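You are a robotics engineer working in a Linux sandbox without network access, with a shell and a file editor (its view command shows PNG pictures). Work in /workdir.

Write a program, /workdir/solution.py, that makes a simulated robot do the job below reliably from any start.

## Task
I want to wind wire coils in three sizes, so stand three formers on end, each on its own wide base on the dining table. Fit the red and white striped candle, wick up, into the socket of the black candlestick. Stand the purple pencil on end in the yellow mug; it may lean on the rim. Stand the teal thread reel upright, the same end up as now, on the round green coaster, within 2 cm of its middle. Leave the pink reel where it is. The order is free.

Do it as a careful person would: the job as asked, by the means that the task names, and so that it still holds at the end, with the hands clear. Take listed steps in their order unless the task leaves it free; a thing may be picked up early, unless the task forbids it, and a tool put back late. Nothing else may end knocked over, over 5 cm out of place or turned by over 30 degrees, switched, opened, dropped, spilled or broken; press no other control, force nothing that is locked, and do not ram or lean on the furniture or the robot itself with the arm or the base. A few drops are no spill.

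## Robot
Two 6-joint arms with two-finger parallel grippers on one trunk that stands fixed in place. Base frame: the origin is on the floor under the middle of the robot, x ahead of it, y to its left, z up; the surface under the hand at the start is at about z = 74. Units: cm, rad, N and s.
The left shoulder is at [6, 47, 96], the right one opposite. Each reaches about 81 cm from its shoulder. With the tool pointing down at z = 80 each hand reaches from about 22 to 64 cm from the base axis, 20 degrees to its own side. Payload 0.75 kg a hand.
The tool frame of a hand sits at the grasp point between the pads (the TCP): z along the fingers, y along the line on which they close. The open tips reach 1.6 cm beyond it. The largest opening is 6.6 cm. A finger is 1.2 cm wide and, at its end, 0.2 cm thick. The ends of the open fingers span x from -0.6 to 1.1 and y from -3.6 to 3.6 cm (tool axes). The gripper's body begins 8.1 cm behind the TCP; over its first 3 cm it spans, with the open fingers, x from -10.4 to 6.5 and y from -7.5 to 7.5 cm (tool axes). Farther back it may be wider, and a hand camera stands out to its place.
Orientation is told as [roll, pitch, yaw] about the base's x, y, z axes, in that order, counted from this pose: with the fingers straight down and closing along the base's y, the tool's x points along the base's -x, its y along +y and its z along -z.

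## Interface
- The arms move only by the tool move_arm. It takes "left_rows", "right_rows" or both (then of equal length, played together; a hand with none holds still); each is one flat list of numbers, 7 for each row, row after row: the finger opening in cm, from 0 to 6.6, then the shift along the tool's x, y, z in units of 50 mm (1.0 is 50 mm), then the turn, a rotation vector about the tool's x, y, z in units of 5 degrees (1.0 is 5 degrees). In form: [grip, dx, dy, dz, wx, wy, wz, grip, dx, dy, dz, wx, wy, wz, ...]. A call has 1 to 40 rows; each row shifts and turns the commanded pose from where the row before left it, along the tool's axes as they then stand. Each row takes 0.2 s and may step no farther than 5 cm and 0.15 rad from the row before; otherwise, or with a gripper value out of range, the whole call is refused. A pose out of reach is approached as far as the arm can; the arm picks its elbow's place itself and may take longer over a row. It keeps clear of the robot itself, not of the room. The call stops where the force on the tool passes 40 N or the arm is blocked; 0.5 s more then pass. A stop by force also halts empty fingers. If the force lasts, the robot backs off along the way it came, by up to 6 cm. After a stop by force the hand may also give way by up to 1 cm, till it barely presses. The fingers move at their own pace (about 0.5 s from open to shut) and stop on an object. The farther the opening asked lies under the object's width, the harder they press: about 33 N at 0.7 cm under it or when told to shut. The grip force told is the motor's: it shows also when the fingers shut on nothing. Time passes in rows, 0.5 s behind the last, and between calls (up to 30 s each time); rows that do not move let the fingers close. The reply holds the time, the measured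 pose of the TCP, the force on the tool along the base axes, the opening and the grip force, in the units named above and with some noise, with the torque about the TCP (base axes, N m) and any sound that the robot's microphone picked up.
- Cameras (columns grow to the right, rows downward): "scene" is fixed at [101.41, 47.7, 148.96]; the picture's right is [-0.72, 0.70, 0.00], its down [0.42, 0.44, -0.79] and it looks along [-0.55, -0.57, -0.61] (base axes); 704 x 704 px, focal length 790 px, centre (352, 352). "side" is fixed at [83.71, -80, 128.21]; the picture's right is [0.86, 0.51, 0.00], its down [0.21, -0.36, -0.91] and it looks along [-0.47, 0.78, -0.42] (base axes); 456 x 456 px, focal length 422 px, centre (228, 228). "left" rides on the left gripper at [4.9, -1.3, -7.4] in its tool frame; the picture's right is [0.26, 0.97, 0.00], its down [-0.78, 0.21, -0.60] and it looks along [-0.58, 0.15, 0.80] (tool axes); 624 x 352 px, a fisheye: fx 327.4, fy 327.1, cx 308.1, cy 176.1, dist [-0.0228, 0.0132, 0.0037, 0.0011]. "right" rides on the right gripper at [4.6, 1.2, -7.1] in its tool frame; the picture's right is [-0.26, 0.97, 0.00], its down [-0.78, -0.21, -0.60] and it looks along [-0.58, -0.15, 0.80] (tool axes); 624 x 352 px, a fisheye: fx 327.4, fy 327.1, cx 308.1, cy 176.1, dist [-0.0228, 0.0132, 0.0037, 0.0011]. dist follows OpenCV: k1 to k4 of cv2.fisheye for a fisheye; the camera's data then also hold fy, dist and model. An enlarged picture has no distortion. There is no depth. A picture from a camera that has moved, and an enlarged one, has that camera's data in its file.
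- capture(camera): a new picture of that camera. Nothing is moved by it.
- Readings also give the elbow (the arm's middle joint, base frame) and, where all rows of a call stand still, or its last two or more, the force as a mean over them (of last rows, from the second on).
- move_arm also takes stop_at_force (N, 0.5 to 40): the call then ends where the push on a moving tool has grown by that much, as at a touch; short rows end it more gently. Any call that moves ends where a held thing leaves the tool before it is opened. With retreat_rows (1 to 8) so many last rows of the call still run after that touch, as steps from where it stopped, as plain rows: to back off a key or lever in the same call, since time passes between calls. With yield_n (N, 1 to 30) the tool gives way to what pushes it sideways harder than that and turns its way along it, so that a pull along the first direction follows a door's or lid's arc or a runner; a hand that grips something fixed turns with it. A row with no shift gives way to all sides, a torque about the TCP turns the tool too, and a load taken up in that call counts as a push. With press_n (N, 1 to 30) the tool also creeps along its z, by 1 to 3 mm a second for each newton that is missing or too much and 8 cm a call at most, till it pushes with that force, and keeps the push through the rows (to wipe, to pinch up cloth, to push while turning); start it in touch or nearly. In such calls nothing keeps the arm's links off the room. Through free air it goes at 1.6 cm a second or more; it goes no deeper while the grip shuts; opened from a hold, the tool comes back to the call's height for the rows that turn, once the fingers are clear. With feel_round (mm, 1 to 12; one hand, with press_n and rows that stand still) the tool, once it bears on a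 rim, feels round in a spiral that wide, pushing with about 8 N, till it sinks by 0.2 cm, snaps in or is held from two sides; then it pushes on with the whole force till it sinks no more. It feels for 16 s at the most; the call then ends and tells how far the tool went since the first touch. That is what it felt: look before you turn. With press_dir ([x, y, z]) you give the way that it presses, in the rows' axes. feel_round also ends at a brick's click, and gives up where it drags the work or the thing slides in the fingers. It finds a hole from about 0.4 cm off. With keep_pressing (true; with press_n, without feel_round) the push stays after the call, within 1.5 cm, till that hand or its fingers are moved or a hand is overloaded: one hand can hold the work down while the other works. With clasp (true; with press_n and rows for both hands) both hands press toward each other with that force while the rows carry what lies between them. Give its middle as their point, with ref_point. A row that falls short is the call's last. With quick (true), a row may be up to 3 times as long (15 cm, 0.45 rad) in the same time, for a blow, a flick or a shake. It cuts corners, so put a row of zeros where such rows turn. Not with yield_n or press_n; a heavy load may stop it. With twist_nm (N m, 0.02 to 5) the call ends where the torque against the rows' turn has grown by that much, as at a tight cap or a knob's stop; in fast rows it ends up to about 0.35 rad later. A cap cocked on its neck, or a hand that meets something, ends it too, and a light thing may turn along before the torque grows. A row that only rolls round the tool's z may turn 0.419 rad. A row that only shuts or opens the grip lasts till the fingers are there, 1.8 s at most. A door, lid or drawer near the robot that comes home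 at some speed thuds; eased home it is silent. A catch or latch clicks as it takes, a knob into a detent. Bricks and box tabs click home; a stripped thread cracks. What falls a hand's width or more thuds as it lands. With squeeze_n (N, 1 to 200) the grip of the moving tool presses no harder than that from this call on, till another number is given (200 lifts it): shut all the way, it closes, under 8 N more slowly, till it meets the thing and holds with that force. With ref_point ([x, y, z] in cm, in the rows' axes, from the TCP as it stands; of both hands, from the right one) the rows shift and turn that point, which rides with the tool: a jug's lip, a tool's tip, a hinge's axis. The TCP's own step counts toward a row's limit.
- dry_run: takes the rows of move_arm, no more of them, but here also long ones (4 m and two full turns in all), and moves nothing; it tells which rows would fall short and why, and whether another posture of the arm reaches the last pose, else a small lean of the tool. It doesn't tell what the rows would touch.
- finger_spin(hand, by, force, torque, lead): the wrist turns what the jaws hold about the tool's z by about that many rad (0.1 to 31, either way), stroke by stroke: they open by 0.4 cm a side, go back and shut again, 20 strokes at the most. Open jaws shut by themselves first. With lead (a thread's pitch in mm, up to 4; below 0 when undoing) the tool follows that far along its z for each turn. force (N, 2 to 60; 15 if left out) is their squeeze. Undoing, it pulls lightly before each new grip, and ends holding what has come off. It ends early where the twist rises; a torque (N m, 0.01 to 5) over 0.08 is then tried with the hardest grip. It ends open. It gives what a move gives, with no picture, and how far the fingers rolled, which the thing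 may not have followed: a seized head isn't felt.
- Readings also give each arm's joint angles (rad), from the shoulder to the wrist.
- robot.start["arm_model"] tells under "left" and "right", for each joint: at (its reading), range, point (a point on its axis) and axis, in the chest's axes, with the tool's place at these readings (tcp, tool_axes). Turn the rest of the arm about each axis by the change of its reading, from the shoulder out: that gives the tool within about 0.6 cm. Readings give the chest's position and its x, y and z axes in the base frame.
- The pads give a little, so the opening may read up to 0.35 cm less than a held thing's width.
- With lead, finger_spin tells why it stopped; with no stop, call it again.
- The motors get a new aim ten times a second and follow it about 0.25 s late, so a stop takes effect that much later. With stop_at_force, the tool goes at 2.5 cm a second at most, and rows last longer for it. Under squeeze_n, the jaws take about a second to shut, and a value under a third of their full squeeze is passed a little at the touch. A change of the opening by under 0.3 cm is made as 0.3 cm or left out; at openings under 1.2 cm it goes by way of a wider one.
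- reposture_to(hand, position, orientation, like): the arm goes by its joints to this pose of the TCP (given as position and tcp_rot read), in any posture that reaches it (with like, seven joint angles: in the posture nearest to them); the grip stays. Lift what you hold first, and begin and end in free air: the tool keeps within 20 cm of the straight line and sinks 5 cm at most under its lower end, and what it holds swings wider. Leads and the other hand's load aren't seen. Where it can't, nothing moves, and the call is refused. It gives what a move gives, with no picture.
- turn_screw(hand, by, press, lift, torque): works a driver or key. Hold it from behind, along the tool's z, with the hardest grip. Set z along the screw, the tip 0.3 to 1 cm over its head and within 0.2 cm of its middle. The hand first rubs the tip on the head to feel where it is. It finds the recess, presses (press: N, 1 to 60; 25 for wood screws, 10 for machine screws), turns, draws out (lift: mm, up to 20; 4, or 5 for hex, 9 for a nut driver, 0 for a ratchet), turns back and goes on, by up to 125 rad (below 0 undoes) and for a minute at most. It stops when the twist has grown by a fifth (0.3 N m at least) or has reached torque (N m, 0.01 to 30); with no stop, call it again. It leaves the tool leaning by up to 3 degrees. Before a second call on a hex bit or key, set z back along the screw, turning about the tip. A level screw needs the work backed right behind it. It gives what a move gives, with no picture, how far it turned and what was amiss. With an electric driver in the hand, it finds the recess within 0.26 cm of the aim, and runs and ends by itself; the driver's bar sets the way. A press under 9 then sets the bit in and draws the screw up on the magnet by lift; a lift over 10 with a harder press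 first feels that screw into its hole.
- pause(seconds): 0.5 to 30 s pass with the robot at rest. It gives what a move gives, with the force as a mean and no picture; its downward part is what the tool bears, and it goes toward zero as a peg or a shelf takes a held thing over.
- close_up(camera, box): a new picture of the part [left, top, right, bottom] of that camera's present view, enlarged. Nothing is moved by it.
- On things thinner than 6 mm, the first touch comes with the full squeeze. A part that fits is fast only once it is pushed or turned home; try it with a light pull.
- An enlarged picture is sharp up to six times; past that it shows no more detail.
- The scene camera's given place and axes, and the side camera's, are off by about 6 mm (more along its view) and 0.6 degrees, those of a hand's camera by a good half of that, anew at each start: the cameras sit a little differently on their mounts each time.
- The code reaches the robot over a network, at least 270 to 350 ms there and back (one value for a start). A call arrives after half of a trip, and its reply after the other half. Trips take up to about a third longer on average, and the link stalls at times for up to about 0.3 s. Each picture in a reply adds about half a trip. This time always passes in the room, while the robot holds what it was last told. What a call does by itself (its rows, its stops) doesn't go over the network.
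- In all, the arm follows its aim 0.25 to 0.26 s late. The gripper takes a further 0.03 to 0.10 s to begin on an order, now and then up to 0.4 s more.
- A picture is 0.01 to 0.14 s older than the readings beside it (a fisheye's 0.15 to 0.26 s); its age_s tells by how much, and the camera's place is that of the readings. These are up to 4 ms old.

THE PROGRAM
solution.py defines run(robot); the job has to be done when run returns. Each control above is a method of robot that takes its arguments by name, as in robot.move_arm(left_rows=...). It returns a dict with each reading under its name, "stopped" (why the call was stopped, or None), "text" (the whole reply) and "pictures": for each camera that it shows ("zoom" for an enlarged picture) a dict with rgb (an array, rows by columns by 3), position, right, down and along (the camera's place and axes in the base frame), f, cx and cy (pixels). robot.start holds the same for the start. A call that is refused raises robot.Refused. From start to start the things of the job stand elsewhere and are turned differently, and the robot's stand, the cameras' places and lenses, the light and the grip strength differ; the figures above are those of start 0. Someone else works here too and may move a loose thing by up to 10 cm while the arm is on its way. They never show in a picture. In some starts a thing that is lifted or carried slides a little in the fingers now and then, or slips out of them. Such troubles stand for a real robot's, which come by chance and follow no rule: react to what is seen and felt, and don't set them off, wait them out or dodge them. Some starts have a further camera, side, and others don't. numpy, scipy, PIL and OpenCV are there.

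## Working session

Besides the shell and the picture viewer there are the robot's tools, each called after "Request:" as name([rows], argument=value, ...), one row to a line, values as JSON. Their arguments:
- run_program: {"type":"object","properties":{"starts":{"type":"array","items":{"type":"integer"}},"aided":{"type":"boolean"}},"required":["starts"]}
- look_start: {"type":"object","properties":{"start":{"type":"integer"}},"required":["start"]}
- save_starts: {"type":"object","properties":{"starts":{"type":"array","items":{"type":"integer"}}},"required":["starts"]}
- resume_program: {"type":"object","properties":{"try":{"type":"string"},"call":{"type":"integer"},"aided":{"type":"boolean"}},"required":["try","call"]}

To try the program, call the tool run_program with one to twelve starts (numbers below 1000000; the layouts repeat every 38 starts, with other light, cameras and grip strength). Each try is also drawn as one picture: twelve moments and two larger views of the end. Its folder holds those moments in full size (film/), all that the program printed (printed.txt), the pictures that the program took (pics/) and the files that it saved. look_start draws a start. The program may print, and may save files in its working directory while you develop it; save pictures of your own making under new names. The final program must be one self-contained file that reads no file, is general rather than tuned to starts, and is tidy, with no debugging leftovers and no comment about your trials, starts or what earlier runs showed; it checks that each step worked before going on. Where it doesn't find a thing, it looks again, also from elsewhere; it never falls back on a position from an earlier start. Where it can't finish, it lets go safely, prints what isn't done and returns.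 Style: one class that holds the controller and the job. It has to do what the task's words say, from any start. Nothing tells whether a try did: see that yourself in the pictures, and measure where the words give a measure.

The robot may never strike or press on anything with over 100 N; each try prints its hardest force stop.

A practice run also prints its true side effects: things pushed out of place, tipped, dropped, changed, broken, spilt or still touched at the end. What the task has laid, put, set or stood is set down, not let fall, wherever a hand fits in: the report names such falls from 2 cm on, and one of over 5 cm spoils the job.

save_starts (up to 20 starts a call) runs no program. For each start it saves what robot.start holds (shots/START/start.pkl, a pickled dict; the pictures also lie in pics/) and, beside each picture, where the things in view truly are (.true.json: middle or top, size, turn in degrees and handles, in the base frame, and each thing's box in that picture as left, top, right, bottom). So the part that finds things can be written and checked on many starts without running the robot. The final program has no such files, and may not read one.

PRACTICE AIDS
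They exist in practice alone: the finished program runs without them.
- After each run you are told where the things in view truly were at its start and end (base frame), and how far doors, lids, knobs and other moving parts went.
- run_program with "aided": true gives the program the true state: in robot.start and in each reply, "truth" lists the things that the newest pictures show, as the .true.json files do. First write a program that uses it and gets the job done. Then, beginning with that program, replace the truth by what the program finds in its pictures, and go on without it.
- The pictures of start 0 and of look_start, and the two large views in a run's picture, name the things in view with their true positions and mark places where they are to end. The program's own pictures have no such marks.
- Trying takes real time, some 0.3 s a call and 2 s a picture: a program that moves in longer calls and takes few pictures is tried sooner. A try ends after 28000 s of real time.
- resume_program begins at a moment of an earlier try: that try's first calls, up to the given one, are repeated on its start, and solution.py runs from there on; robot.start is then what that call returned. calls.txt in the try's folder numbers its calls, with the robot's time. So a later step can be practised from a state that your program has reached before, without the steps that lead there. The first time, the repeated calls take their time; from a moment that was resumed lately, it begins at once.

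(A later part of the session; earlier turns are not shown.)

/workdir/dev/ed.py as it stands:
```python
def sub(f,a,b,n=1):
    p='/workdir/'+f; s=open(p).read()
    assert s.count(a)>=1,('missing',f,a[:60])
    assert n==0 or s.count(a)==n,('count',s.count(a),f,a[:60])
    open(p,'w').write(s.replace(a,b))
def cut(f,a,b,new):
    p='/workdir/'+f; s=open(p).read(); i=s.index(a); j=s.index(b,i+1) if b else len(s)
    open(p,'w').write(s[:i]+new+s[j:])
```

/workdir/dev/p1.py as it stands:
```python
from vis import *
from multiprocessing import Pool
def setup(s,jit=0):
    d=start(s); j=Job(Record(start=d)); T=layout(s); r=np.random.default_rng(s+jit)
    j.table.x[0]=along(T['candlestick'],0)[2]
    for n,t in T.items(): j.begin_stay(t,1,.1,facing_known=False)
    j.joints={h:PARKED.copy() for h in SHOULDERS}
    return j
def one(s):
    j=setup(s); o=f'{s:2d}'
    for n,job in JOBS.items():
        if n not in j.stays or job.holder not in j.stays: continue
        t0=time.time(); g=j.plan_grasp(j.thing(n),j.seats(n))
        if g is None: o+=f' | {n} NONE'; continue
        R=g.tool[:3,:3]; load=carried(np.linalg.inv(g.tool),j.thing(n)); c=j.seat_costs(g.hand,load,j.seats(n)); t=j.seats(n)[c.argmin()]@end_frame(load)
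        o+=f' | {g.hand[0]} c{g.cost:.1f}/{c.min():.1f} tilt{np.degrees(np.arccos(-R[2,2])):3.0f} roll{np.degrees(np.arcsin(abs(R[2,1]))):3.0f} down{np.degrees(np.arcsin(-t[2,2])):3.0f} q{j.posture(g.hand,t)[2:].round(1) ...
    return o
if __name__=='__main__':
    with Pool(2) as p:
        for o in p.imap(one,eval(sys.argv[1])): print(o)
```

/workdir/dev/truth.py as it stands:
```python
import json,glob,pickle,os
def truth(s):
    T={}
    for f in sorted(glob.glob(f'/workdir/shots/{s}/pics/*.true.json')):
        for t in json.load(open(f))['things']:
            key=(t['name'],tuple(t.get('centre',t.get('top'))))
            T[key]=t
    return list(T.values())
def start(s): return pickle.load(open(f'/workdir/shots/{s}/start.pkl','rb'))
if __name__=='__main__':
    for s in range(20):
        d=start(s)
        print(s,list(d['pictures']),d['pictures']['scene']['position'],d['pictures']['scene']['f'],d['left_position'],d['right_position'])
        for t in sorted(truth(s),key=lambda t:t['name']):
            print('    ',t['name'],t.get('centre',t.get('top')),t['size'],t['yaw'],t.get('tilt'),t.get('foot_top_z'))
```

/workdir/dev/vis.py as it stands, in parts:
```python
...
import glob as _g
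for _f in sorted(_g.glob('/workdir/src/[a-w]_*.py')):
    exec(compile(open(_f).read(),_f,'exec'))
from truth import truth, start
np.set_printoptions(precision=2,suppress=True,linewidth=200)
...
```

```bash
cd /workdir/dev; python - <<'EOF'
from ed import *
cut('dev/vis.py',"for _f in","from truth","""_src=''.join(open(_f).read() for _f in sorted(_g.glob('/workdir/src/[a-x]_*.py')))
open('/workdir/out/all.py','w').write(_src)
exec(compile(_src,'/workdir/out/all.py','exec'))
""")
EOF
cd ..; export OMP_NUM_THREADS=1; python dev/p1.py "range(38)"
```

```text
 0 | r c0.3/0.0 tilt 34 roll  0 down 56 q[ 0.7 -0.1  0.6  0.1] 0.3s | r c1.1/0.4 tilt  0 roll  0 down 13 q[ 0.9 -1.6  1.2 -1.1] 0.2s | l c0.3/0.2 tilt 11 roll  0 down-11 q[ 0.8 -1.9  1.2  1.9] 0.1s
 1 | r c0.4/0.0 tilt 34 roll  0 down 56 q[ 0.7 -0.   0.6  0. ] 0.3s | r c1.1/0.4 tilt  0 roll  0 down 13 q[1.4 1.2 1.6 0.8] 0.2s | l c0.3/0.2 tilt 11 roll  0 down-11 q[ 0.8  1.9  1.3 -1.9] 0.1s
 2 | l c1.1/0.6 tilt 46 roll  0 down 44 q[ 0.7  0.8  0.6 -1.2] 0.4s | r c0.9/0.4 tilt  0 roll  0 down 13 q[1.1 1.5 1.3 1. ] 0.1s | l c0.3/0.2 tilt 11 roll  0 down-11 q[ 0.9 -1.8  1.4  1.8] 0.1s
 3 | r c0.3/0.0 tilt 34 roll  0 down 56 q[ 0.8  0.2  0.5 -0.4] 0.3s | r c1.0/0.1 tilt 11 roll  0 down 24 q[1.2 1.  1.6 0.9] 0.1s | l c0.3/0.2 tilt 11 roll  0 down-11 q[ 0.8  1.9  1.3 -1.9] 0.1s
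 4 | l c0.3/0.0 tilt 34 roll  0 down 56 q[ 0.8  0.2  0.6 -0.3] 0.3s | r c1.0/0.4 tilt  0 roll  0 down 13 q[ 1.  -1.4  1.4 -1. ] 0.2s | l c0.3/0.2 tilt 11 roll  0 down-11 q[ 1.3 -1.7  1.7  2. ] 0.1s
 5 | l c0.1/0.0 tilt 23 roll  0 down 67 q[ 0.8  0.   0.7 -0. ] 0.3s | r c1.1/0.1 tilt 11 roll  0 down 24 q[0.8 1.4 0.7 1.4] 0.2s | l c0.3/0.2 tilt 11 roll  0 down-11 q[ 0.9 -1.7  1.8  1.8] 0.1s
 6 | r c0.3/0.0 tilt 34 roll  0 down 56 q[ 0.7 -0.4  0.6  0.6] 0.3s | r c2.1/0.3 tilt 11 roll 11 down 13 q[ 0.8 -1.5  1.2 -1.1] 0.1s | l c0.3/0.2 tilt 11 roll  0 down-11 q[ 0.9  1.8  1.6 -1.8] 0.1s
 7 | l c0.0/0.0 tilt 11 roll  0 down 79 q[ 0.8  0.   1.  -0. ] 0.1s | r c0.9/0.4 tilt  0 roll  0 down 13 q[ 1.  -1.5  1.3 -1. ] 0.1s | l c0.3/0.2 tilt 11 roll  0 down-11 q[ 1.   1.7  1.8 -1.8] 0.1s
 8 | r c0.5/0.2 tilt 23 roll  0 down 67 q[ 0.5 -0.1  0.9  0.3] 0.2s | r c0.9/0.4 tilt  0 roll  0 down 13 q[1.  1.5 1.3 1. ] 0.1s | l c0.3/0.2 tilt 11 roll  0 down-11 q[ 0.9  1.8  1.4 -1.9] 0.1s
 9 | l c0.6/0.4 tilt 34 roll  0 down 56 q[0.7 0.5 0.8 2.1] 0.3s | r c1.0/0.4 tilt  0 roll  0 down 13 q[ 0.9 -1.6  1.1 -1.1] 0.1s | l c0.3/0.1 tilt 11 roll  0 down-11 q[1.5 1.8 1.6 1. ] 0.1s
10 | r c0.1/0.0 tilt 23 roll  0 down 67 q[ 0.7 -0.2  0.9  0.6] 0.2s | r c1.0/0.4 tilt  0 roll  0 down 13 q[ 1.2 -1.4  1.5 -0.9] 0.2s | l c0.3/0.2 tilt 11 roll  0 down-11 q[ 0.8  1.7  1.7 -1.7] 0.1s
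11 | r c0.0/0.0 tilt  0 roll  0 down 90 q[ 1.2  0.   1.  -0.1] 0.1s | r c2.1/0.2 tilt 23 roll  0 down 36 q[ 1.6  0.8  1.4 -2.4] 0.1s | r c0.2/0.2 tilt 11 roll  0 down-11 q[1.4 1.9 1.3 1. ] 0.1s
12 | r c3.0/2.5 tilt 46 roll  0 down 44 q[ 0.5 -0.9  1.   1.6] 0.4s | r c1.0/0.4 tilt  0 roll  0 down 13 q[ 1.  -1.4  1.4 -1. ] 0.1s | l c0.3/0.2 tilt 11 roll  0 down-11 q[ 0.9 -1.8  1.6  1.8] 0.1s
13 | r c0.6/0.1 tilt 46 roll  0 down 44 q[ 0.7 -0.8  0.6  1.1] 0.4s | r c1.1/0.3 tilt 11 roll  0 down 24 q[ 0.8  1.3  1.  -1.8] 0.1s | l c0.3/0.2 tilt 11 roll  0 down-11 q[ 0.8 -1.7  1.7  1.8] 0.1s
14 | r c0.4/0.0 tilt 34 roll  0 down 56 q[ 0.7 -0.   0.6  0.1] 0.2s | r c1.4/0.3 tilt 11 roll  0 down 24 q[ 1.4  0.9  1.6 -2.4] 0.1s | l c0.3/0.2 tilt 11 roll  0 down-11 q[ 0.8 -1.8  1.4  1.8] 0.1s
15 | l c0.8/0.6 tilt 34 roll  0 down 56 q[ 0.5  0.5  0.8 -0.8] 0.3s | r c1.0/0.4 tilt  0 roll  0 down 13 q[0.9 1.8 0.7 1. ] 0.1s | l c0.3/0.2 tilt 11 roll  0 down-11 q[ 0.8 -1.8  1.4  1.8] 0.1s
16 | r c1.4/0.0 tilt 23 roll  0 down 67 q[ 0.8 -0.   0.8  0.1] 0.2s | r c0.9/0.4 tilt  0 roll  0 down 13 q[ 1.1 -1.2  1.7 -0.9] 0.1s | l c0.2/0.2 tilt 11 roll  0 down-11 q[ 0.9  1.7  1.7 -1.8] 0.1s
17 | l c0.3/0.0 tilt 34 roll  0 down 56 q[ 0.8  0.3  0.6 -0.5] 0.3s | r c1.1/0.3 tilt 11 roll  0 down 24 q[ 0.8  1.4  0.9 -1.8] 0.1s | l c0.2/0.2 tilt 11 roll  0 down-11 q[ 1.   1.7  1.8 -1.8] 0.1s
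18 | r c0.2/0.1 tilt 23 roll  0 down 67 q[0.6 0.4 1.1 2. ] 0.1s | r c1.6/0.3 tilt  6 roll  6 down 13 q[1.6 1.1 1.6 0.6] 0.1s | r c0.3/0.1 tilt  6 roll  6 down -0 q[ 1.3 -1.9  0.8 -1.1] 0.1s
19 | l c0.0/0.0 tilt 11 roll  0 down 79 q[ 0.7 -0.   1.   0.1] 0.1s | r c1.0/0.4 tilt  0 roll  0 down 13 q[ 1.  -1.3  1.6 -1. ] 0.1s | l c0.3/0.2 tilt 11 roll  0 down-11 q[ 1.  -1.7  1.8  1.8] 0.1s
20 | r c0.4/0.2 tilt 34 roll  0 down 56 q[0.6 0.6 0.9 2.1] 0.1s | l c0.2/0.2 tilt 11 roll  0 down-11 q[ 0.8 -1.8  1.7  1.8] 0.1s
21 | l c0.1/0.0 tilt 23 roll  0 down 67 q[ 0.9  0.   0.7 -0.1] 0.2s | r c1.0/0.4 tilt  0 roll  0 down 13 q[ 0.9 -1.7  0.8 -1.1] 0.1s | l c0.2/0.2 tilt 11 roll  0 down-11 q[ 1.  -1.7  1.8  1.8] 0.1s
22 | r c0.1/0.0 tilt 11 roll  0 down 79 q[ 0.6 -0.1  1.1  0.6] 0.2s | r c1.0/0.4 tilt  0 roll  0 down 13 q[1.  1.5 1.3 1. ] 0.1s | l c0.6/0.2 tilt 23 roll  0 down-23 q[0.8 2.5 0.8 0.7] 0.0s
23 | r c0.2/0.1 tilt 23 roll  0 down 67 q[ 0.6  0.   0.9 -0. ] 0.2s | r c0.9/0.4 tilt  0 roll  0 down 13 q[ 1.  -1.2  1.7 -0.9] 0.1s | l c0.3/0.2 tilt 11 roll  0 down-11 q[ 0.9  1.8  1.5 -1.9] 0.1s
24 | l c0.4/0.0 tilt 34 roll  0 down 56 q[ 0.8  0.3  0.5 -0.4] 0.3s | r c1.1/0.4 tilt  0 roll  0 down 13 q[ 1.  -1.4  1.5 -1. ] 0.1s | l c0.3/0.2 tilt 11 roll  0 down-11 q[ 1.3  1.7  1.7 -2. ] 0.1s
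25 | r c0.2/0.0 tilt 23 roll  0 down 67 q[ 0.7 -0.   0.8  0.1] 0.2s | r c1.0/0.4 tilt  0 roll  0 down 13 q[ 1.1 -1.3  1.5 -0.9] 0.2s | l c0.3/0.3 tilt 11 roll  0 down-11 q[ 0.9 -2.1  0.9  2.1] 0.1s
26 | r c0.1/0.0 tilt 23 roll  0 down 67 q[ 0.8  0.   0.8 -0. ] 0.3s | r c1.1/0.3 tilt 11 roll  0 down 24 q[ 0.9 -1.1  1.5  2.1] 0.1s | l c0.3/0.2 tilt 11 roll  0 down-11 q[ 0.9 -1.7  1.7  1.8] 0.1s
27 | r c0.0/0.0 tilt  0 roll  0 down 90 q[1.1 0.  1.  0.4] 0.3s | r c0.9/0.4 tilt  0 roll  0 down 13 q[0.9 1.5 1.3 1. ] 0.1s | l c0.3/0.2 tilt 11 roll  0 down-11 q[ 1.  -1.9  1.3  1.9] 0.1s
28 | l c0.3/0.0 tilt 34 roll  0 down 56 q[ 0.8  0.3  0.6 -0.4] 0.3s | r c1.0/0.4 tilt  0 roll  0 down 13 q[1.4 1.2 1.7 0.7] 0.1s | l c0.3/0.2 tilt 11 roll  0 down-11 q[ 0.8 -1.7  1.8  1.8] 0.1s
29 | l c0.4/0.1 tilt 34 roll  0 down 56 q[ 0.6 -0.   0.7  0.1] 0.2s | r c1.0/0.4 tilt  0 roll  0 down 13 q[1.  1.5 1.3 1. ] 0.1s | l c0.3/0.1 tilt 11 roll  0 down-11 q[ 1.5 -1.9  1.4 -1. ] 0.1s
30 | l c0.4/0.2 tilt 34 roll  0 down 56 q[0.6 0.4 0.7 2.5] 0.2s | r c1.5/0.1 tilt 13 roll  6 down 24 q[ 0.8 -1.4  0.7 -1.4] 0.2s | l c0.3/0.1 tilt 11 roll  0 down-11 q[1.5 1.8 1.5 1. ] 0.1s
31 | r c0.2/0.0 tilt 23 roll  0 down 67 q[ 0.7  0.   0.8 -0.1] 0.2s | r c1.1/0.3 tilt 11 roll  0 down 24 q[ 0.7  1.4  0.8 -1.7] 0.1s | l c0.4/0.2 tilt 23 roll  0 down-23 q[ 0.8 -2.4  0.9 -0.8] 0.1s
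32 | r c0.3/0.0 tilt 23 roll  0 down 67 q[ 0.6  0.   0.9 -0. ] 0.2s | r c1.1/0.4 tilt  0 roll  0 down 13 q[1.1 1.2 1.6 0.9] 0.2s | l c0.3/0.2 tilt 11 roll  0 down-11 q[ 0.9 -1.9  1.2  1.9] 0.1s
33 | r c0.3/0.0 tilt 34 roll  0 down 56 q[ 0.8  0.3  0.6 -0.5] 0.4s | r c0.9/0.4 tilt  0 roll  0 down 13 q[1.3 1.2 1.7 0.8] 0.2s | l c0.3/0.2 tilt 11 roll  0 down-11 q[ 0.8  1.8  1.6 -1.8] 0.1s
34 | r c0.1/0.0 tilt 11 roll  0 down 79 q[ 0.7 -0.2  1.1  0.9] 0.3s | r c1.1/0.1 tilt 11 roll  0 down 24 q[ 1.  -1.3  1.2 -1.1] 0.1s | l c0.3/0.2 tilt 11 roll  0 down-11 q[ 0.8  1.8  1.6 -1.8] 0.1s
35 | l c0.1/0.1 tilt 11 roll  0 down 79 q[ 0.6 -0.   1.1  0. ] 0.2s | r c1.0/0.1 tilt 11 roll  0 down 24 q[ 0.9 -1.4  0.7 -1.3] 0.1s | l c0.2/0.1 tilt 11 roll  0 down-11 q[1.6 1.8 1.5 1. ] 0.1s
36 | r c0.5/0.2 tilt 34 roll  0 down 56 q[ 0.6 -0.6  1.2 -1.5] 0.4s | r c1.0/0.4 tilt  0 roll  0 down 13 q[0.9 1.3 1.6 1. ] 0.2s | l c0.3/0.2 tilt 11 roll  0 down-11 q[ 0.8 -1.9  1.2  1.9] 0.1s
37 | l c0.3/0.0 tilt 34 roll  0 down 56 q[ 0.7  0.2  0.6 -0.4] 0.3s | r c1.0/0.4 tilt  0 roll  0 down 13 q[0.9 1.6 1.1 1.1] 0.1s | l c0.3/0.2 tilt 11 roll  0 down-11 q[ 1.  -1.7  1.8  1.8] 0.1s
```

```bash
cd /workdir; ls -la . src dev runs | head -100; wc -l src/*; cat src/a_head.py src/b_consts.py src/c_geometry.py
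```

```text
.:
total 44
drwxr-xr-x 10 agent agent 4096 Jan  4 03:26 .
drwxr-xr-x 22 root  root  4096 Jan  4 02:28 ..
drwxr-xr-x  2 agent agent 4096 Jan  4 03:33 dev
drwxr-xr-x  3 agent agent 4096 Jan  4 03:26 old
drwxr-xr-x  2 agent agent 4096 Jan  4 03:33 out
drwxr-xr-x  2 agent agent 4096 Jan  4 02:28 pics
drwxr-xr-x  8 agent agent 4096 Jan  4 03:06 runs
drwxr-xr-x 42 agent agent 4096 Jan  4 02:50 shots
-rw-r--r--  1 agent agent 3394 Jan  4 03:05 solution.py
drwxr-xr-x  2 agent agent 4096 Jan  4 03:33 src
drwxr-xr-x  3 agent agent 4096 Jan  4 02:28 start0

dev:
total 120
drwxr-xr-x  2 agent agent 4096 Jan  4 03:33 .
drwxr-xr-x 10 agent agent 4096 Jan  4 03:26 ..
-rw-r--r--  1 agent agent  810 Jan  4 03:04 an1.py
-rw-r--r--  1 agent agent 1302 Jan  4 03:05 an2.py
-rw-r--r--  1 agent agent 1396 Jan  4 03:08 an3.py
-rw-r--r--  1 agent agent 1491 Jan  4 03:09 an4.py
-rw-r--r--  1 agent agent 2784 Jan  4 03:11 c2.py
-rw-r--r--  1 agent agent 2794 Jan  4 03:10 calib.py
-rw-r--r--  1 agent agent 1096 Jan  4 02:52 cams.py
-rw-r--r--  1 agent agent 1855 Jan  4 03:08 col.py
-rw-r--r--  1 agent agent  351 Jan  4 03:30 ed.py
-rw-r--r--  1 agent agent 1298 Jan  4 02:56 exp1.py
-rw-r--r--  1 agent agent  887 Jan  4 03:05 exp2.py
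-rw-r--r--  1 agent agent  560 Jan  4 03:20 f1.py
-rw-r--r--  1 agent agent 2714 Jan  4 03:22 f2.py
-rw-r--r--  1 agent agent 2055 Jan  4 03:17 h1.py
-rw-r--r--  1 agent agent 1599 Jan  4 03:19 h2.py
-rw-r--r--  1 agent agent  452 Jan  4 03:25 h3.py
-rw-r--r--  1 agent agent 2507 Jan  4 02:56 kin0.py
-rw-r--r--  1 agent agent  475 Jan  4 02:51 list2.py
-rw-r--r--  1 agent agent 1097 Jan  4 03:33 p1.py
-rw-r--r--  1 agent agent  687 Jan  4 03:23 s1.py
-rw-r--r--  1 agent agent  695 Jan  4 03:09 t1.py
-rw-r--r--  1 agent agent  947 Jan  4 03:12 t2.py
-rw-r--r--  1 agent agent  576 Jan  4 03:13 t3.py
-rw-r--r--  1 agent agent 1528 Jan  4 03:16 t4.py
-rw-r--r--  1 agent agent  742 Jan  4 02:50 truth.py
-rw-r--r--  1 agent agent  842 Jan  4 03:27 u1.py
-rw-r--r--  1 agent agent  751 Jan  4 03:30 u2.py
-rw-r--r--  1 agent agent 1823 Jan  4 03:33 vis.py

runs:
total 32
drwxr-xr-x  8 agent agent 4096 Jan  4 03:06 .
drwxr-xr-x 10 agent agent 4096 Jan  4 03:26 ..
drwxr-xr-x  4 agent agent 4096 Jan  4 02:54 003_start0
drwxr-xr-x  4 agent agent 4096 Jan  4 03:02 004_start0
drwxr-xr-x  4 agent agent 4096 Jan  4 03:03 004_start8
drwxr-xr-x  4 agent agent 4096 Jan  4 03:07 005_start23
drwxr-xr-x  4 agent agent 4096 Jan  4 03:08 005_start7
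drwxr-xr-x  4 agent agent 4096 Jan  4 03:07 005_start9

src:
total 92
drwxr-xr-x  2 agent agent  4096 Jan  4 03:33 .
drwxr-xr-x 10 agent agent  4096 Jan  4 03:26 ..
-rw-r--r--  1 agent agent   629 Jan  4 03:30 a_head.py
-rw-r--r--  1 agent agent  4379 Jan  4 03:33 b_consts.py
-rw-r--r--  1 agent agent  3328 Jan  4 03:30 c_geometry.py
-rw-r--r--  1 agent agent 14714 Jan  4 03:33 d_vision.py
-rw-r--r--  1 agent agent  2605 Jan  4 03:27 e_arm.py
-rw-r--r--  1 agent agent  3409 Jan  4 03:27 f_grasp.py
-rw-r--r--  1 agent agent 25226 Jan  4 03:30 g_class.py
-rw-r--r--  1 agent agent  8316 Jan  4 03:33 h_job.py
-rw-r--r--  1 agent agent    37 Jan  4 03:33 x_run.py
   17 src/a_head.py
   80 src/b_consts.py
  100 src/c_geometry.py
  284 src/d_vision.py
   55 src/e_arm.py
   73 src/f_grasp.py
  468 src/g_class.py
  171 src/h_job.py
    2 src/x_run.py
 1250 total
"""Stand a candle in its candlestick, a pencil in a mug and a thread reel on a coaster.

Every thing of the job is a solid of revolution, found by fitting its outline to the edges
in a picture. One adjustment over all such sightings gives the things' poses together with
the errors of the cameras and of the arms' joints. Lengths are in cm, angles in rad.
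"""
from functools import cache
from itertools import product
from types import SimpleNamespace as Record

import cv2
import numpy as np
from scipy.ndimage import maximum_filter1d, uniform_filter1d
from scipy.spatial.transform import Rotation

AHEAD, LEFT, UP = np.eye(3)

# ---------------------------------------------------------------------------- the things

# What goes where, in the order of the work: the holder, the heights of its floor and its rim,
# how far the thing is leant as it is set down, and how far aside and askew it may then be.
JOBS = {
    'teal reel': Record(holder='coaster', floor=0.6, rim=0.6, lean=0, aside=0.6, askew=0.06),
    'pencil': Record(holder='mug', floor=0.4, rim=9.25, lean=0.22, aside=0.8, askew=0.1),
    'candle': Record(holder='candlestick', floor=19.2, rim=22.2, lean=0, aside=0.15, askew=0.02),
}

# Profiles, from the foot on: height along the axis, radius, colour up to the next entry.
STRIPE = 3.89
PROFILES = {
    'candlestick': [(h, r, 'black') for h, r in (
        (0, 0), (0.01, 4.45), (0.5, 4.46), (1.84, 1.99), (3.52, 0.78), (5.0, 1.18), (6.5, 0.485),
        (11.0, 0.485), (11.7, 0.885), (12.52, 0.485), (17.0, 0.485), (17.8, 1.055), (18.86, 1.4),
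        (18.87, 1.48), (21.64, 1.48), (22.1, 1.78), (22.11, 0))],
    'mug': [(0, 0, ''), (0.01, 3.7, ''), (9.19, 4.06, 'yellow'), (9.2, 3.69, ''),
            (0.41, 3.3, ''), (0.4, 0, '')],
    'coaster': [(0, 0, ''), (0.01, 4.74, 'green'), (0.59, 4.76, 'green'), (0.6, 0, '')],
    'candle': [(0, 0, ''), (0.01, 1.0, ''),
               *((h + STRIPE * i, 1.077, colour) for i in range(7)
                 for h, colour in ((5.915, 'red'), (8.065, ''))),
               (33.9, 1.05, ''), (36, 0.4, ''), (36.01, 0, '')],
    'pencil': [(0, 0, 'purple'), (0.01, 0.375, 'purple'), (14.39, 0.375, ''), (15.7, 0.1, ''),
               (15.71, 0, '')],
    **{f'{colour} reel': [(0, 0, ''), (0.01, 1.5, ''), (0.45, 1.5, ''), (0.46, 1.4, colour),
                          (4.04, 1.4, ''), (4.05, 1.5, ''), (4.49, 1.5, ''), (4.5, 0, '')]
       for colour in ('teal', 'pink')},
}
RODS = ('candle', 'pencil')
# The table's rough height, and the step in which it is searched.
TABLE, CELL = 74.0, 1 / 3

# Hue (degrees), saturation and value ranges, after balancing the table to white.
COLOURS = {
    'red': ((-22, 27), (0.55, 1), (0.3, 9)),
    'pink': ((-35, 14), (0.25, 0.66), (0.3, 0.9)),
    'purple': ((250, 345), (0.11, 1), (0.1, 0.75)),
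    'teal': ((135, 215), (0.11, 1), (0.07, 0.58)),
    'green': ((60, 178), (0.07, 0.6), (0.08, 0.64)),
    'yellow': ((24, 62), (0.15, 1), (0.45, 9)),
    'black': ((-15, 70), (0.16, 1), (0, 0.36)),
    'cream': ((20, 80), (0.09, 0.62), (0.45, 9)),
    'pale': ((0, 360), (0, 0.45), (0.62, 9)),
}

# ---------------------------------------------------------------------------- the robot

SHOULDERS = {'left': np.array([6.0, 47, 96]), 'right': np.array([6.0, -47, 96])}
UPPER_ARM, FOREARM, HAND = 30.594, 30.0, 19.97
JOINT_AXES = np.array([UP, LEFT, LEFT, UP, LEFT, UP])
# The joints' ranges in use; they keep the elbow and the wrist bent.
LOWEST = np.array([-2.2, -0.7, 0.25, -2.92, 0.22, -2.92])
HIGHEST = np.array([2.2, 1.39, 2.6, 2.92, 2.15, 2.92])
# How far a joint's aim has to lead it, at the least, before friction lets it follow.
SLACK = np.array([0.0025, 0.012, 0.004, 0.003, 0.004, 0.003])
PARKED = np.array([0, -0.25, 1.6, 0, 1.6, 0])
FINGERS_DOWN = np.diag([-1.0, 1, -1])
SHELF = np.array([[-25, -60, 78.3], [18, 60, 83.3]])
OPEN, TIP = 6.6, 1.6
# Outline of an open finger as its hand's camera sees it, in tool axes.
FINGER = np.array([[-1.0, 3.3, -1.3], [-0.49, 3.3, TIP], [0.5, 3.3, TIP], [0.5, 3.4, TIP],
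                   [1.29, 3.98, -1.3]])
# Balls (x, y, z, radius) that cover a finger, with y counted from its pad, and the gripper's body.
FINGER_BALLS = np.array([[x * side, y, z, r] for side in (-1, 1) for x, y, z, r in (
    (0.3, 0.1, 1.3, 0.4), (0.3, 0.3, 0, 0.8), (0.5, 0.5, -1.6, 1.2), (0.9, 0.9, -3.8, 1.8),
    (1.2, 1.2, -6.5, 2.5))])
BODY_BALLS = np.array([*([0, y, -9.5, 2.9] for y in (-6, -3, 0, 3, 6)), [4.9, 0, -8.5, 2.8],
                       [-5, 0, -12, 3.3], [-8.6, 0, -12, 4.4], [0, 0, -13, 3.9], [0, 0, -17, 4]])
# Expected errors of a fixed camera (shift, turn) and of an arm (joints, shoulder, tool, camera).
CAMERA_ERRORS = np.repeat([0.45, 0.007], 3)
ARM_ERRORS = np.array([0.02, 0.006, 0.01, 0.06, 0.05, 0.06, 1, 0.3, 0.3, 0.6, 0.6, 0.6,
                       0.004, 0.004, 0.004])
# The cost of a move that cannot be made.
BARRED = 1000.0
# From how far a grasp is approached, and how high over a rim a thing is looked at.
APPROACH, HOVER = 8.0, 5.0


# ---------------------------------------------------------------------------- geometry

def shape_of(profile):
    """A profile as arrays; its centre is the middle of its coloured part."""
    heights, radii, colours = (np.array(column) for column in zip(*profile))
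    coloured = colours[:-1] != ''
    return Record(h=heights, r=radii, colour=max(colours), coloured=coloured,
                  length=heights.max(), radius=radii.max(),
                  centre=(heights[:-1][coloured].min() + heights[1:][coloured].max()) / 2)


SHAPES = {name: shape_of(profile) for name, profile in PROFILES.items()}


def length(v):
    return np.sqrt((v * v).sum(-1))


def unit(v):
    return v / np.maximum(length(v), 1e-12)[..., None]


def heading(angle):
    return np.stack([np.cos(angle), np.sin(angle), np.zeros_like(angle)], -1)


def circle(count):
    return np.linspace(0, 2 * np.pi, count, endpoint=False)


def plane(x_range, y_range, step, z):
    x, y = np.meshgrid(np.arange(*x_range, step), np.arange(*y_range, step))
    return np.dstack([x, y, np.full(x.shape, z)])


def rotation(vector):
    angle = length(vector)[..., None, None]
    cross = np.cross(np.eye(3), unit(vector)[..., None, :])
    return np.eye(3) + np.sin(angle) * cross + (1 - np.cos(angle)) * cross @ cross


def frame(turn, origin):
    """Rotations and origins as homogeneous matrices."""
    frames = np.zeros((*np.broadcast_shapes(turn.shape[:-2], origin.shape[:-1]), 4, 4))
    frames[..., :3, :3], frames[..., :3, 3], frames[..., 3, 3] = turn, origin, 1
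    return frames


def turned(frames, vectors):
    return (frames[..., :3, :3] @ vectors[..., None])[..., 0]


def placed(frames, points):
    return turned(frames, points) + frames[..., :3, 3]


def shifted(frames, shifts):
    return frame(frames[..., :3, :3], frames[..., :3, 3] + shifts)


def thing_at(name, centre, axis):
    return Record(name=name, shape=SHAPES[name], centre=centre, axis=unit(axis))


def thing_on(name, foot, axis):
    return thing_at(name, foot + SHAPES[name].centre * unit(axis), axis)


def carried(frames, thing):
    return thing_at(thing.name, placed(frames, thing.centre), turned(frames, thing.axis))


def along(thing, h):
    """The points at heights h on a thing's axis."""
    return thing.centre + np.multiply.outer(np.subtract(h, thing.shape.centre), thing.axis)


def rest_height(shape, upright):
    """How high a thing's centre is when it stands or lies."""
    return shape.centre if upright else 0.97 * shape.radius


def cylinder_gap(points, a, b, radius):
    """Distance of points from the cylinder between a and b; negative inside."""
    offset = points - (a + b) / 2
    h = np.abs((offset * unit(b - a)).sum(-1))
    side, end = np.sqrt(np.abs(length(offset) ** 2 - h * h)) - radius, h - length(b - a) / 2
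    return np.where((side > 0) & (end > 0), np.hypot(side, end), np.maximum(side, end))


def climb(score, dimensions, stages, rng):
    """Search at random, from zero on and in ever smaller steps, for the highest score."""
    best = np.zeros((1, dimensions))
    for size, count in stages:
        steps = size * rng.normal(size=(count, dimensions))
        trials = np.vstack([best, best[rng.integers(len(best), size=count)] + steps])
        best = trials[np.argsort(-score(trials))[:1 + count // 40]]
    return best[0]
```

```bash
cd /workdir; cat src/d_vision.py src/e_arm.py
```

```text
# ---------------------------------------------------------------------------- pictures

def view_of(picture):
    """A picture with its camera, and with its colours balanced so that the table is white."""
    rgb = picture['rgb'].astype(np.float32) / 255
    axes = Rotation.from_matrix([picture['right'], picture['down'], picture['along']])
    view = Record(size=np.array(rgb.shape[1::-1]), eye=np.array(picture['position']),
                  axes=axes.as_matrix(), centre=np.array([picture['cx'], picture['cy']]) - 0.5,
                  f=np.array([picture['f'], picture.get('fy', picture['f'])]),
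                  dist=picture['dist'] if picture.get('model') == 'fisheye' else None)
    table = sample(rgb, project(view, plane((25, 75), (-70, 70), 1, TABLE))).reshape(-1, 3)
    pale = table[(table.max(1) > 0.5) & (table.min(1) > 0.72 * table.max(1))]
    view.rgb = rgb / (np.median(pale, axis=0) if len(pale) > 20 else 0.9)
    view.hsv = cv2.cvtColor(cv2.GaussianBlur(view.rgb, (0, 0), 0.7), cv2.COLOR_RGB2HSV)
    view.dbg = []  # DEV
    return view


def corrected(view, move):
    """The view with its camera moved."""
    return Record(**vars(view) | dict(eye=placed(move, view.eye), axes=turned(move, view.axes)))


def colour_mask(view, colour):
    (h0, h1), (s0, s1), (v0, v1) = COLOURS[colour]
    hue, saturation, value = cv2.split(view.hsv)
    mask = (((hue - h0) % 360 <= h1 - h0) & (saturation >= s0) & (saturation <= s1)
            & (value >= v0) & (value <= v1))
    if colour == 'yellow':
        # The glaze mirrors the table, but the rim is always yellower than what is around it.
        # The yellow ring on the green coaster is left out.
        around = cv2.GaussianBlur(np.dstack([saturation * value, colour_mask(view, 'green')]),
                                  (0, 0), max(4, view.f[0] / 150))
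        mask &= (saturation * value > around[..., 0] + 0.02) & (around[..., 1] < 0.2)
    return mask.astype(np.float32)


def project(view, points):
    local = (points - view.eye) @ view.axes.T
    plane = local[..., :2] / np.maximum(local[..., 2:], 1e-3)
    if view.dist is not None:
        angle = np.arctan(length(plane))[..., None]
        plane = unit(plane) * angle * np.polyval([*view.dist[::-1], 1], angle ** 2)
    return view.centre + view.f * plane


def in_picture(view, pixels):
    return np.all((pixels >= 4) & (pixels <= view.size - 5), axis=-1)


def sample(image, pixels):
    """Image values at a two-dimensional array of pixels; zero outside the picture."""
    grid = np.clip(pixels, -9, 9999).astype(np.float32)
    return cv2.remap(image, grid[..., 0], grid[..., 1], cv2.INTER_LINEAR)


def first_hit(thing, eye, targets):
    """For rays from the eye through the targets (at 1): depth and segment of the first hit."""
    shape = thing.shape
    start, rays = eye - along(thing, 0), targets - eye
    h0, dh = start @ thing.axis, (rays @ thing.axis)[:, None]
    slope = np.diff(shape.r) / np.diff(shape.h)
    r0, dr = shape.r[:-1] + slope * (h0 - shape.h[:-1]), slope * dh
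    a = (rays ** 2).sum(1)[:, None] - dh ** 2 - dr ** 2 + 1e-9
    b = (rays @ start)[:, None] - h0 * dh - r0 * dr
    square = b ** 2 - a * (start @ start - h0 ** 2 - r0 ** 2)
    depth = (np.multiply.outer([-1, 1], np.sqrt(np.abs(square))) - b) / a
    share = (h0 + depth * dh - shape.h[:-1]) / np.diff(shape.h)
    depth = np.where((square >= 0) & (share >= 0) & (share <= 1) & (depth > 0), depth, np.inf)
    return depth.min(axis=(0, 2)), depth.min(0).argmin(1)


def shows_colour(thing, eye, targets):
    depth, segment = first_hit(thing, eye, targets)
    return np.isfinite(depth) & thing.shape.coloured[segment]


def in_sight(view, points, others):
    """Which points lie in the picture and behind none of the other things."""
    return np.all([in_picture(view, project(view, points)),
                   *(first_hit(other, view.eye, points)[0] > 0.995 for other in others)], axis=0)


def outline(thing, eye, step):
    """Points that bound a thing's colour as seen from the eye, with their outward normals.

    The third result tells which of them lie on a flank rather than on a ring.
    """
    shape, to_eye = thing.shape, eye - along(thing, 0)
    side = unit(np.cross(thing.axis, to_eye))
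    front = np.cross(side, thing.axis)
    points, tangents, flank = [], [], []
    for h, r in zip(shape.h, shape.r):
        angle = circle(int(2 * np.pi * r / step))[:, None]
        points.append(along(thing, h) + r * (np.cos(angle) * front + np.sin(angle) * side))
        tangents.append(np.cos(angle) * side - np.sin(angle) * front)
        flank += [False] * len(angle)
    for i, sign in product(np.flatnonzero(shape.coloured), (-1, 1)):
        dh, dr = shape.h[i + 1] - shape.h[i], shape.r[i + 1] - shape.r[i]
        cosine = (shape.r[i] + dr / dh * (to_eye @ thing.axis - shape.h[i])) / (to_eye @ front)
        if abs(cosine) < 1:
            out = cosine * front + sign * np.sqrt(1 - cosine ** 2) * side
            line = unit(dh * thing.axis + dr * out)
            steps = np.arange(step / 2, np.hypot(dh, dr), step)[:, None]
            points.append(along(thing, shape.h[i]) + shape.r[i] * out + steps * line)
            tangents.append(np.tile(line, (len(steps), 1)))
            flank += [True] * len(steps)
    points = np.vstack(points)
    normals = unit(np.cross(np.vstack(tangents), points - eye))
    sense = (shows_colour(thing, eye, points - 0.003 * normals).astype(int)
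             - shows_colour(thing, eye, points + 0.003 * normals))
    keep = sense != 0
    return points[keep], (normals * sense[:, None])[keep], np.array(flank)[keep]


def match_colour(view, mask, guess, shift, turn, others, rng):
    """Move the guess, by about shift and turn or by whole stripes, onto its colour."""
    shape, eye = guess.shape, view.eye
    sight = unit(guess.centre - eye)
    side = unit(np.cross(guess.axis, sight))
    scatter = 2 * (np.outer(np.arange(600), [0.7549, 0.5698]) % 1) - 1
    probes = (along(guess, np.linspace(2 * shape.centre - shape.length, shape.length, 600))
              + (1.2 * shape.radius + 0.3) * scatter @ [side, np.cross(sight, side)])
    depth, segment = first_hit(guess, eye, probes)
    hit = np.isfinite(depth)
    probes[hit] = eye + (probes[hit] - eye) * depth[hit, None]
    inside = hit & shape.coloured[segment]
    around = ~inside * (1 + hit)
    inside, around = inside / max(inside.sum(), 1), around / around.sum()
    bare = colour_mask(view, 'pale') * (1 - mask)
    shown = in_sight(view, probes, others)
    pivot = probes[shown].mean(0) if shown.any() else guess.centre

    def moves(trials):
        turns = rotation(turn * trials[..., 3:])
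        return frame(turns, pivot - turns @ pivot + shift * trials[..., :3])

    def cover(frames):
        pixels = project(view, placed(frames[:, None], probes))
        return sample(mask, pixels) @ (inside - around) - 0.3 * sample(bare, pixels) @ inside

    move = moves(climb(lambda trials: cover(moves(trials)) - 0.01 * length(trials) ** 2, 6,
                       [(0.6, 500), (0.25, 250), (0.1, 200), (0.04, 150)], rng))
    stripes = np.arange(-2, 3)
    slides = move @ shifted(np.eye(4), np.outer(STRIPE * stripes, guess.axis))
    return carried(slides[np.argmax(cover(slides) - 0.025 * np.abs(stripes))], guess)


def find_edges(view, mask, pixels, normals, reach, sheen):
    """How far along each normal the thing ends, to a fraction of a pixel; nan if nowhere.

    An edge counts if the thing's colour shows within sheen pixels inside it and not outside.
    """
    offsets = np.arange(-reach - sheen - 2, reach + 5.1, 0.5)
    lines = pixels[:, None] + offsets[:, None] * normals[:, None]
    coloured = uniform_filter1d(sample(mask, lines), 4, axis=1)
    inner = maximum_filter1d(coloured, 2 * sheen + 1, axis=1, origin=sheen)
    colours = sample(view.rgb, lines)
    change = np.roll(colours, -2, axis=1) - np.roll(colours, 2, axis=1)
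    strength = length(change) * inner * (1 - np.roll(coloured, -6, axis=1))
    score = np.where(np.abs(offsets) <= reach, strength * (1 - 0.4 * np.abs(offsets) / reach), -1)
    rows, coarse = np.arange(len(pixels))[:, None], score.argmax(1)[:, None]
    window = coarse + np.arange(-5, 6)
    slope = (np.diff(colours[rows, window], axis=1) * unit(change[rows, coarse])).sum(2)
    weight = np.maximum(slope - 0.4 * slope.max(1, keepdims=True), 0) + 1e-9
    edge = (weight * (offsets[window][:, 1:] - 0.25)).sum(1) / weight.sum(1)
    clear = strength[rows, coarse][:, 0] > 0.07
    return np.where(clear & in_picture(view, pixels + edge[:, None] * normals), edge, np.nan)


def measure(view, guess, shift, turn, others, rng):
    """Fit a thing's outline near a guess that is good to about shift and turn.

    Gives a sighting: the fitted thing, the information on its centre and axis, and the share
    of its outline that the picture supports. Gives None where the thing does not show.
    """
    shape, eye = guess.shape, view.eye
    mask = colour_mask(view, shape.colour)
    thing = matched = match_colour(view, mask, guess, shift, turn, others, rng)
    pixel = length(thing.centre - eye) / view.f[0]
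    noise = np.hypot(0.35 * pixel, 0.008 + 0.005 * shape.radius)
    # Blur and facets make rings and flanks look a little larger or smaller than they are.
    swell = np.hypot(0.4 * pixel, [0.01, 0.02])
    prior = np.r_[np.full(3, 1 / shift), np.full(3, 1 / turn), 1 / swell] ** 2
    for reach in (0.4, 0.25, 0.12, 0.06, 0.06):
        points, normals, flank = outline(thing, eye, max(1.5 * pixel, 0.07))
        shown = in_sight(view, points, others)
        if shown.sum() < 15:
            return None
        points, normals, flank = points[shown], normals[shown], flank[shown]
        pixels = project(view, points)
        stretch = (project(view, points + 0.01 * normals) - pixels) / 0.01
        gaps = find_edges(view, mask, pixels, unit(stretch), int(reach / pixel) + 3,
                          int(min(0.3 * shape.radius, 0.5) / pixel) + 3) / length(stretch)
        found, gaps = np.isfinite(gaps), np.nan_to_num(gaps)
        jacobian = np.column_stack([
            normals, np.cross(np.cross(points - thing.centre, normals), thing.axis),
            ~flank, flank])
        pull = np.r_[matched.centre - thing.centre, guess.axis - thing.axis, 0, 0]
        step = np.zeros(8)
        for tolerance in np.geomspace(max(reach / 2, noise), max(reach / 8, noise), 4):
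            misfit = np.abs(gaps - jacobian @ step)
            weights = found / (1 + (misfit / (2 * tolerance)) ** 2) ** 2 / (3 * noise) ** 2
            normal = jacobian.T @ (weights[:, None] * jacobian)
            step = np.linalg.solve(normal + np.diag(prior),
                                   jacobian.T @ (weights * gaps) + prior * pull)
        thing = thing_at(thing.name, thing.centre + step[:3], thing.axis + step[3:6])
    agree = found & (misfit < 2.5 * noise)
    if agree.mean() < 0.33 or agree.sum() < max(12, 0.12 * len(shown)):
        return None
    information = normal[:6, :6] - normal[:6, 6:] @ np.linalg.solve(
        normal[6:, 6:] + np.diag(prior[6:]), normal[6:, :6])
    view.__dict__.setdefault('dbg', []).append((pixels, agree, found))  # DEV
    return Record(thing=thing, information=information, support=agree.mean(), shown=shown.mean())


def facing(view, rod):
    """Area of cream that speaks for a rod's ends lying this way round rather than the other."""
    shape = rod.shape
    side = unit(np.cross(rod.axis, rod.centre - view.eye))
    probes = (along(rod, np.arange(-3, shape.length + 3, 0.1))[:, None]
              + np.arange(-shape.radius, shape.radius, 0.1)[:, None] * side)
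    cream = sample(colour_mask(view, 'cream'), project(view, probes)).ravel()
    this, other = (np.isfinite(first_hit(way, view.eye, probes.reshape(-1, 3))[0])
                   for way in (rod, thing_at(rod.name, rod.centre, -rod.axis)))
    return 0.01 * (cream[this].sum() - cream[other].sum())


@cache
def top_views(name):
    """The axes that a thing can have on the table, and a matching filter for each."""
    count = 36 if name in RODS else 6
    axes = heading(circle(2 * count)[:count]) if name in RODS or 'reel' in name else [UP]
    half = CELL * (45 if name == 'candle' else 27)
    probes = plane((-half, half + CELL / 2), (-half, half + CELL / 2), CELL, 0)
    filters = []
    for axis in axes:
        inside = shows_colour(thing_at(name, np.zeros(3), axis), 999 * UP + 1, probes.reshape(-1, 3))
        inside = inside.reshape(probes.shape[:2]).astype(np.float32)
        around = cv2.dilate(inside, np.ones((7, 7))) - inside
        filters.append(inside / inside.sum() - around / around.sum())
    return axes, filters


def guesses_on_table(view, name, level):
    """Poses on the table at which the thing's colour shows in its shape, the likeliest first."""
    shape, (axes, filters) = SHAPES[name], top_views(name)
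    height = 0.6 if name == 'candlestick' else rest_height(shape, name not in RODS)
    grid = plane((5, 100), (-115, 115), CELL, level + height)
    plan = sample(colour_mask(view, shape.colour), project(view, grid))
    matches = np.array([cv2.filter2D(plan, -1, one) for one in filters])
    best = matches.max(0)
    for _ in range(4):
        row, column = np.unravel_index(best.argmax(), best.shape)
        if best[row, column] < 0.2:
            return
        lying = axes[matches[:, row, column].argmax()]
        for axis in [UP, lying] if 'reel' in name else [lying]:
            rise = rest_height(shape, axis[2] > 0.7) - height
            yield thing_at(name, grid[row, column] + rise * UP, axis)
        best[length(grid - grid[row, column]) < 5] = 0


def find_fingers(view, rng):
    """How far a hand's camera sits from its given place, from a view (in tool axes) of the
    open fingers. Gives None where they do not stand out."""
    points, normals = [], []
    for side, edge in product((1, -1), (0, 1, 3)):
        a, b = FINGER[edge:edge + 2] * [1, side, 1]
        points.append(np.linspace(a, b, 14)[1:-1])
        normals.append(side * unit(np.cross(points[-1] - view.eye, b - a)))
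    points, normals = np.vstack(points), np.vstack(normals)
    light = np.clip(cv2.GaussianBlur(view.rgb.max(2), (0, 0), 1), 0.3, 0.7) / 0.4

    def contrast(shifts):
        seen = points - shifts[:, None]
        return np.mean([sample(light, project(view, seen + reach * normals))
                        - sample(light, project(view, seen - reach * normals))
                        for reach in (0.03, 0.1, 0.3)], axis=(0, 2))

    shift = climb(contrast, 3, [(0.4, 900), (0.2, 400), (0.1, 300), (0.04, 200), (0.015, 200)], rng)
    return shift if contrast(shift[None])[0] > 0.75 else None


# ---------------------------------------------------------------------------- the arms

def other_hand(hand):
    return 'left' if hand == 'right' else 'right'


def arm_at(hand, joints, errors=np.zeros(15)):
    """Shoulder, elbow, wrist and tool frame of an arm with these errors."""
    angles = (joints + errors[..., :6])[..., None] * JOINT_AXES
    waist, raised, bent, rolled, pitched, spun = np.moveaxis(rotation(angles), -3, 0)
    upper = waist @ raised
    lower = upper @ bent
    tool = lower @ rolled @ pitched @ spun
    shoulder = SHOULDERS[hand] + errors[..., 6:9]
    elbow = shoulder + UPPER_ARM * upper[..., 2]
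    wrist = elbow + FOREARM * lower[..., 2]
    return Record(shoulder=shoulder, elbow=elbow, wrist=wrist,
                  tool=frame(tool, wrist + turned(tool, HAND * UP + errors[..., 9:12])))


def joints_for(hand, tool, errors=np.zeros(15)):
    """The joints that give these tool frames; the elbow comes out straight beyond the reach."""
    reach = placed(tool, -HAND * UP - errors[9:12]) - SHOULDERS[hand] - errors[6:9]
    cosine = (length(reach) ** 2 - UPPER_ARM ** 2 - FOREARM ** 2) / (2 * UPPER_ARM * FOREARM)
    bend = np.arccos(np.clip(cosine, -1, 1))
    waist = np.arctan2(reach[..., 1], reach[..., 0])
    raised = (np.arctan2(length(reach[..., :2]), reach[..., 2])
              - np.arctan2(FOREARM * np.sin(bend), UPPER_ARM + FOREARM * np.cos(bend)))
    wrist = (rotation(np.multiply.outer(-raised - bend, LEFT))
             @ rotation(np.multiply.outer(-waist, UP)) @ tool[..., :3, :3])
    return np.stack([waist, raised, bend, np.arctan2(wrist[..., 1, 2], wrist[..., 0, 2]),
                     np.arccos(np.clip(wrist[..., 2, 2], -1, 1)),
                     np.arctan2(wrist[..., 2, 1], -wrist[..., 2, 0])], -1) - errors[:6]


def strain(joints):
    """How awkward postures are; very large beyond the joints' ranges."""
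    margin = np.minimum(joints - LOWEST, HIGHEST - joints)
    near = np.maximum(1 - margin / [0.3, 0.1, 0.4, 0.4, 0.35, 0.3], 0)
    return ((near ** 2).sum(-1) + 0.03 * (joints[..., 3] ** 2 + joints[..., 5] ** 2)
            + BARRED * (margin.min(-1) < 0))


def read_tool(reply, hand):
    """A hand's tool frame as the robot reads it."""
    turn = Rotation.from_euler('xyz', reply[f'{hand}_tcp_rot']).as_matrix() @ FINGERS_DOWN
    return frame(turn, np.array(reply[f'{hand}_position']))


def hand_balls(opening):
    """Balls that cover the gripper's body and then its fingers, in tool axes."""
    finger = FINGER_BALLS + [0, opening / 2, 0, 0]
    return np.vstack([BODY_BALLS, finger, finger * [1, -1, 1, 1]])
```

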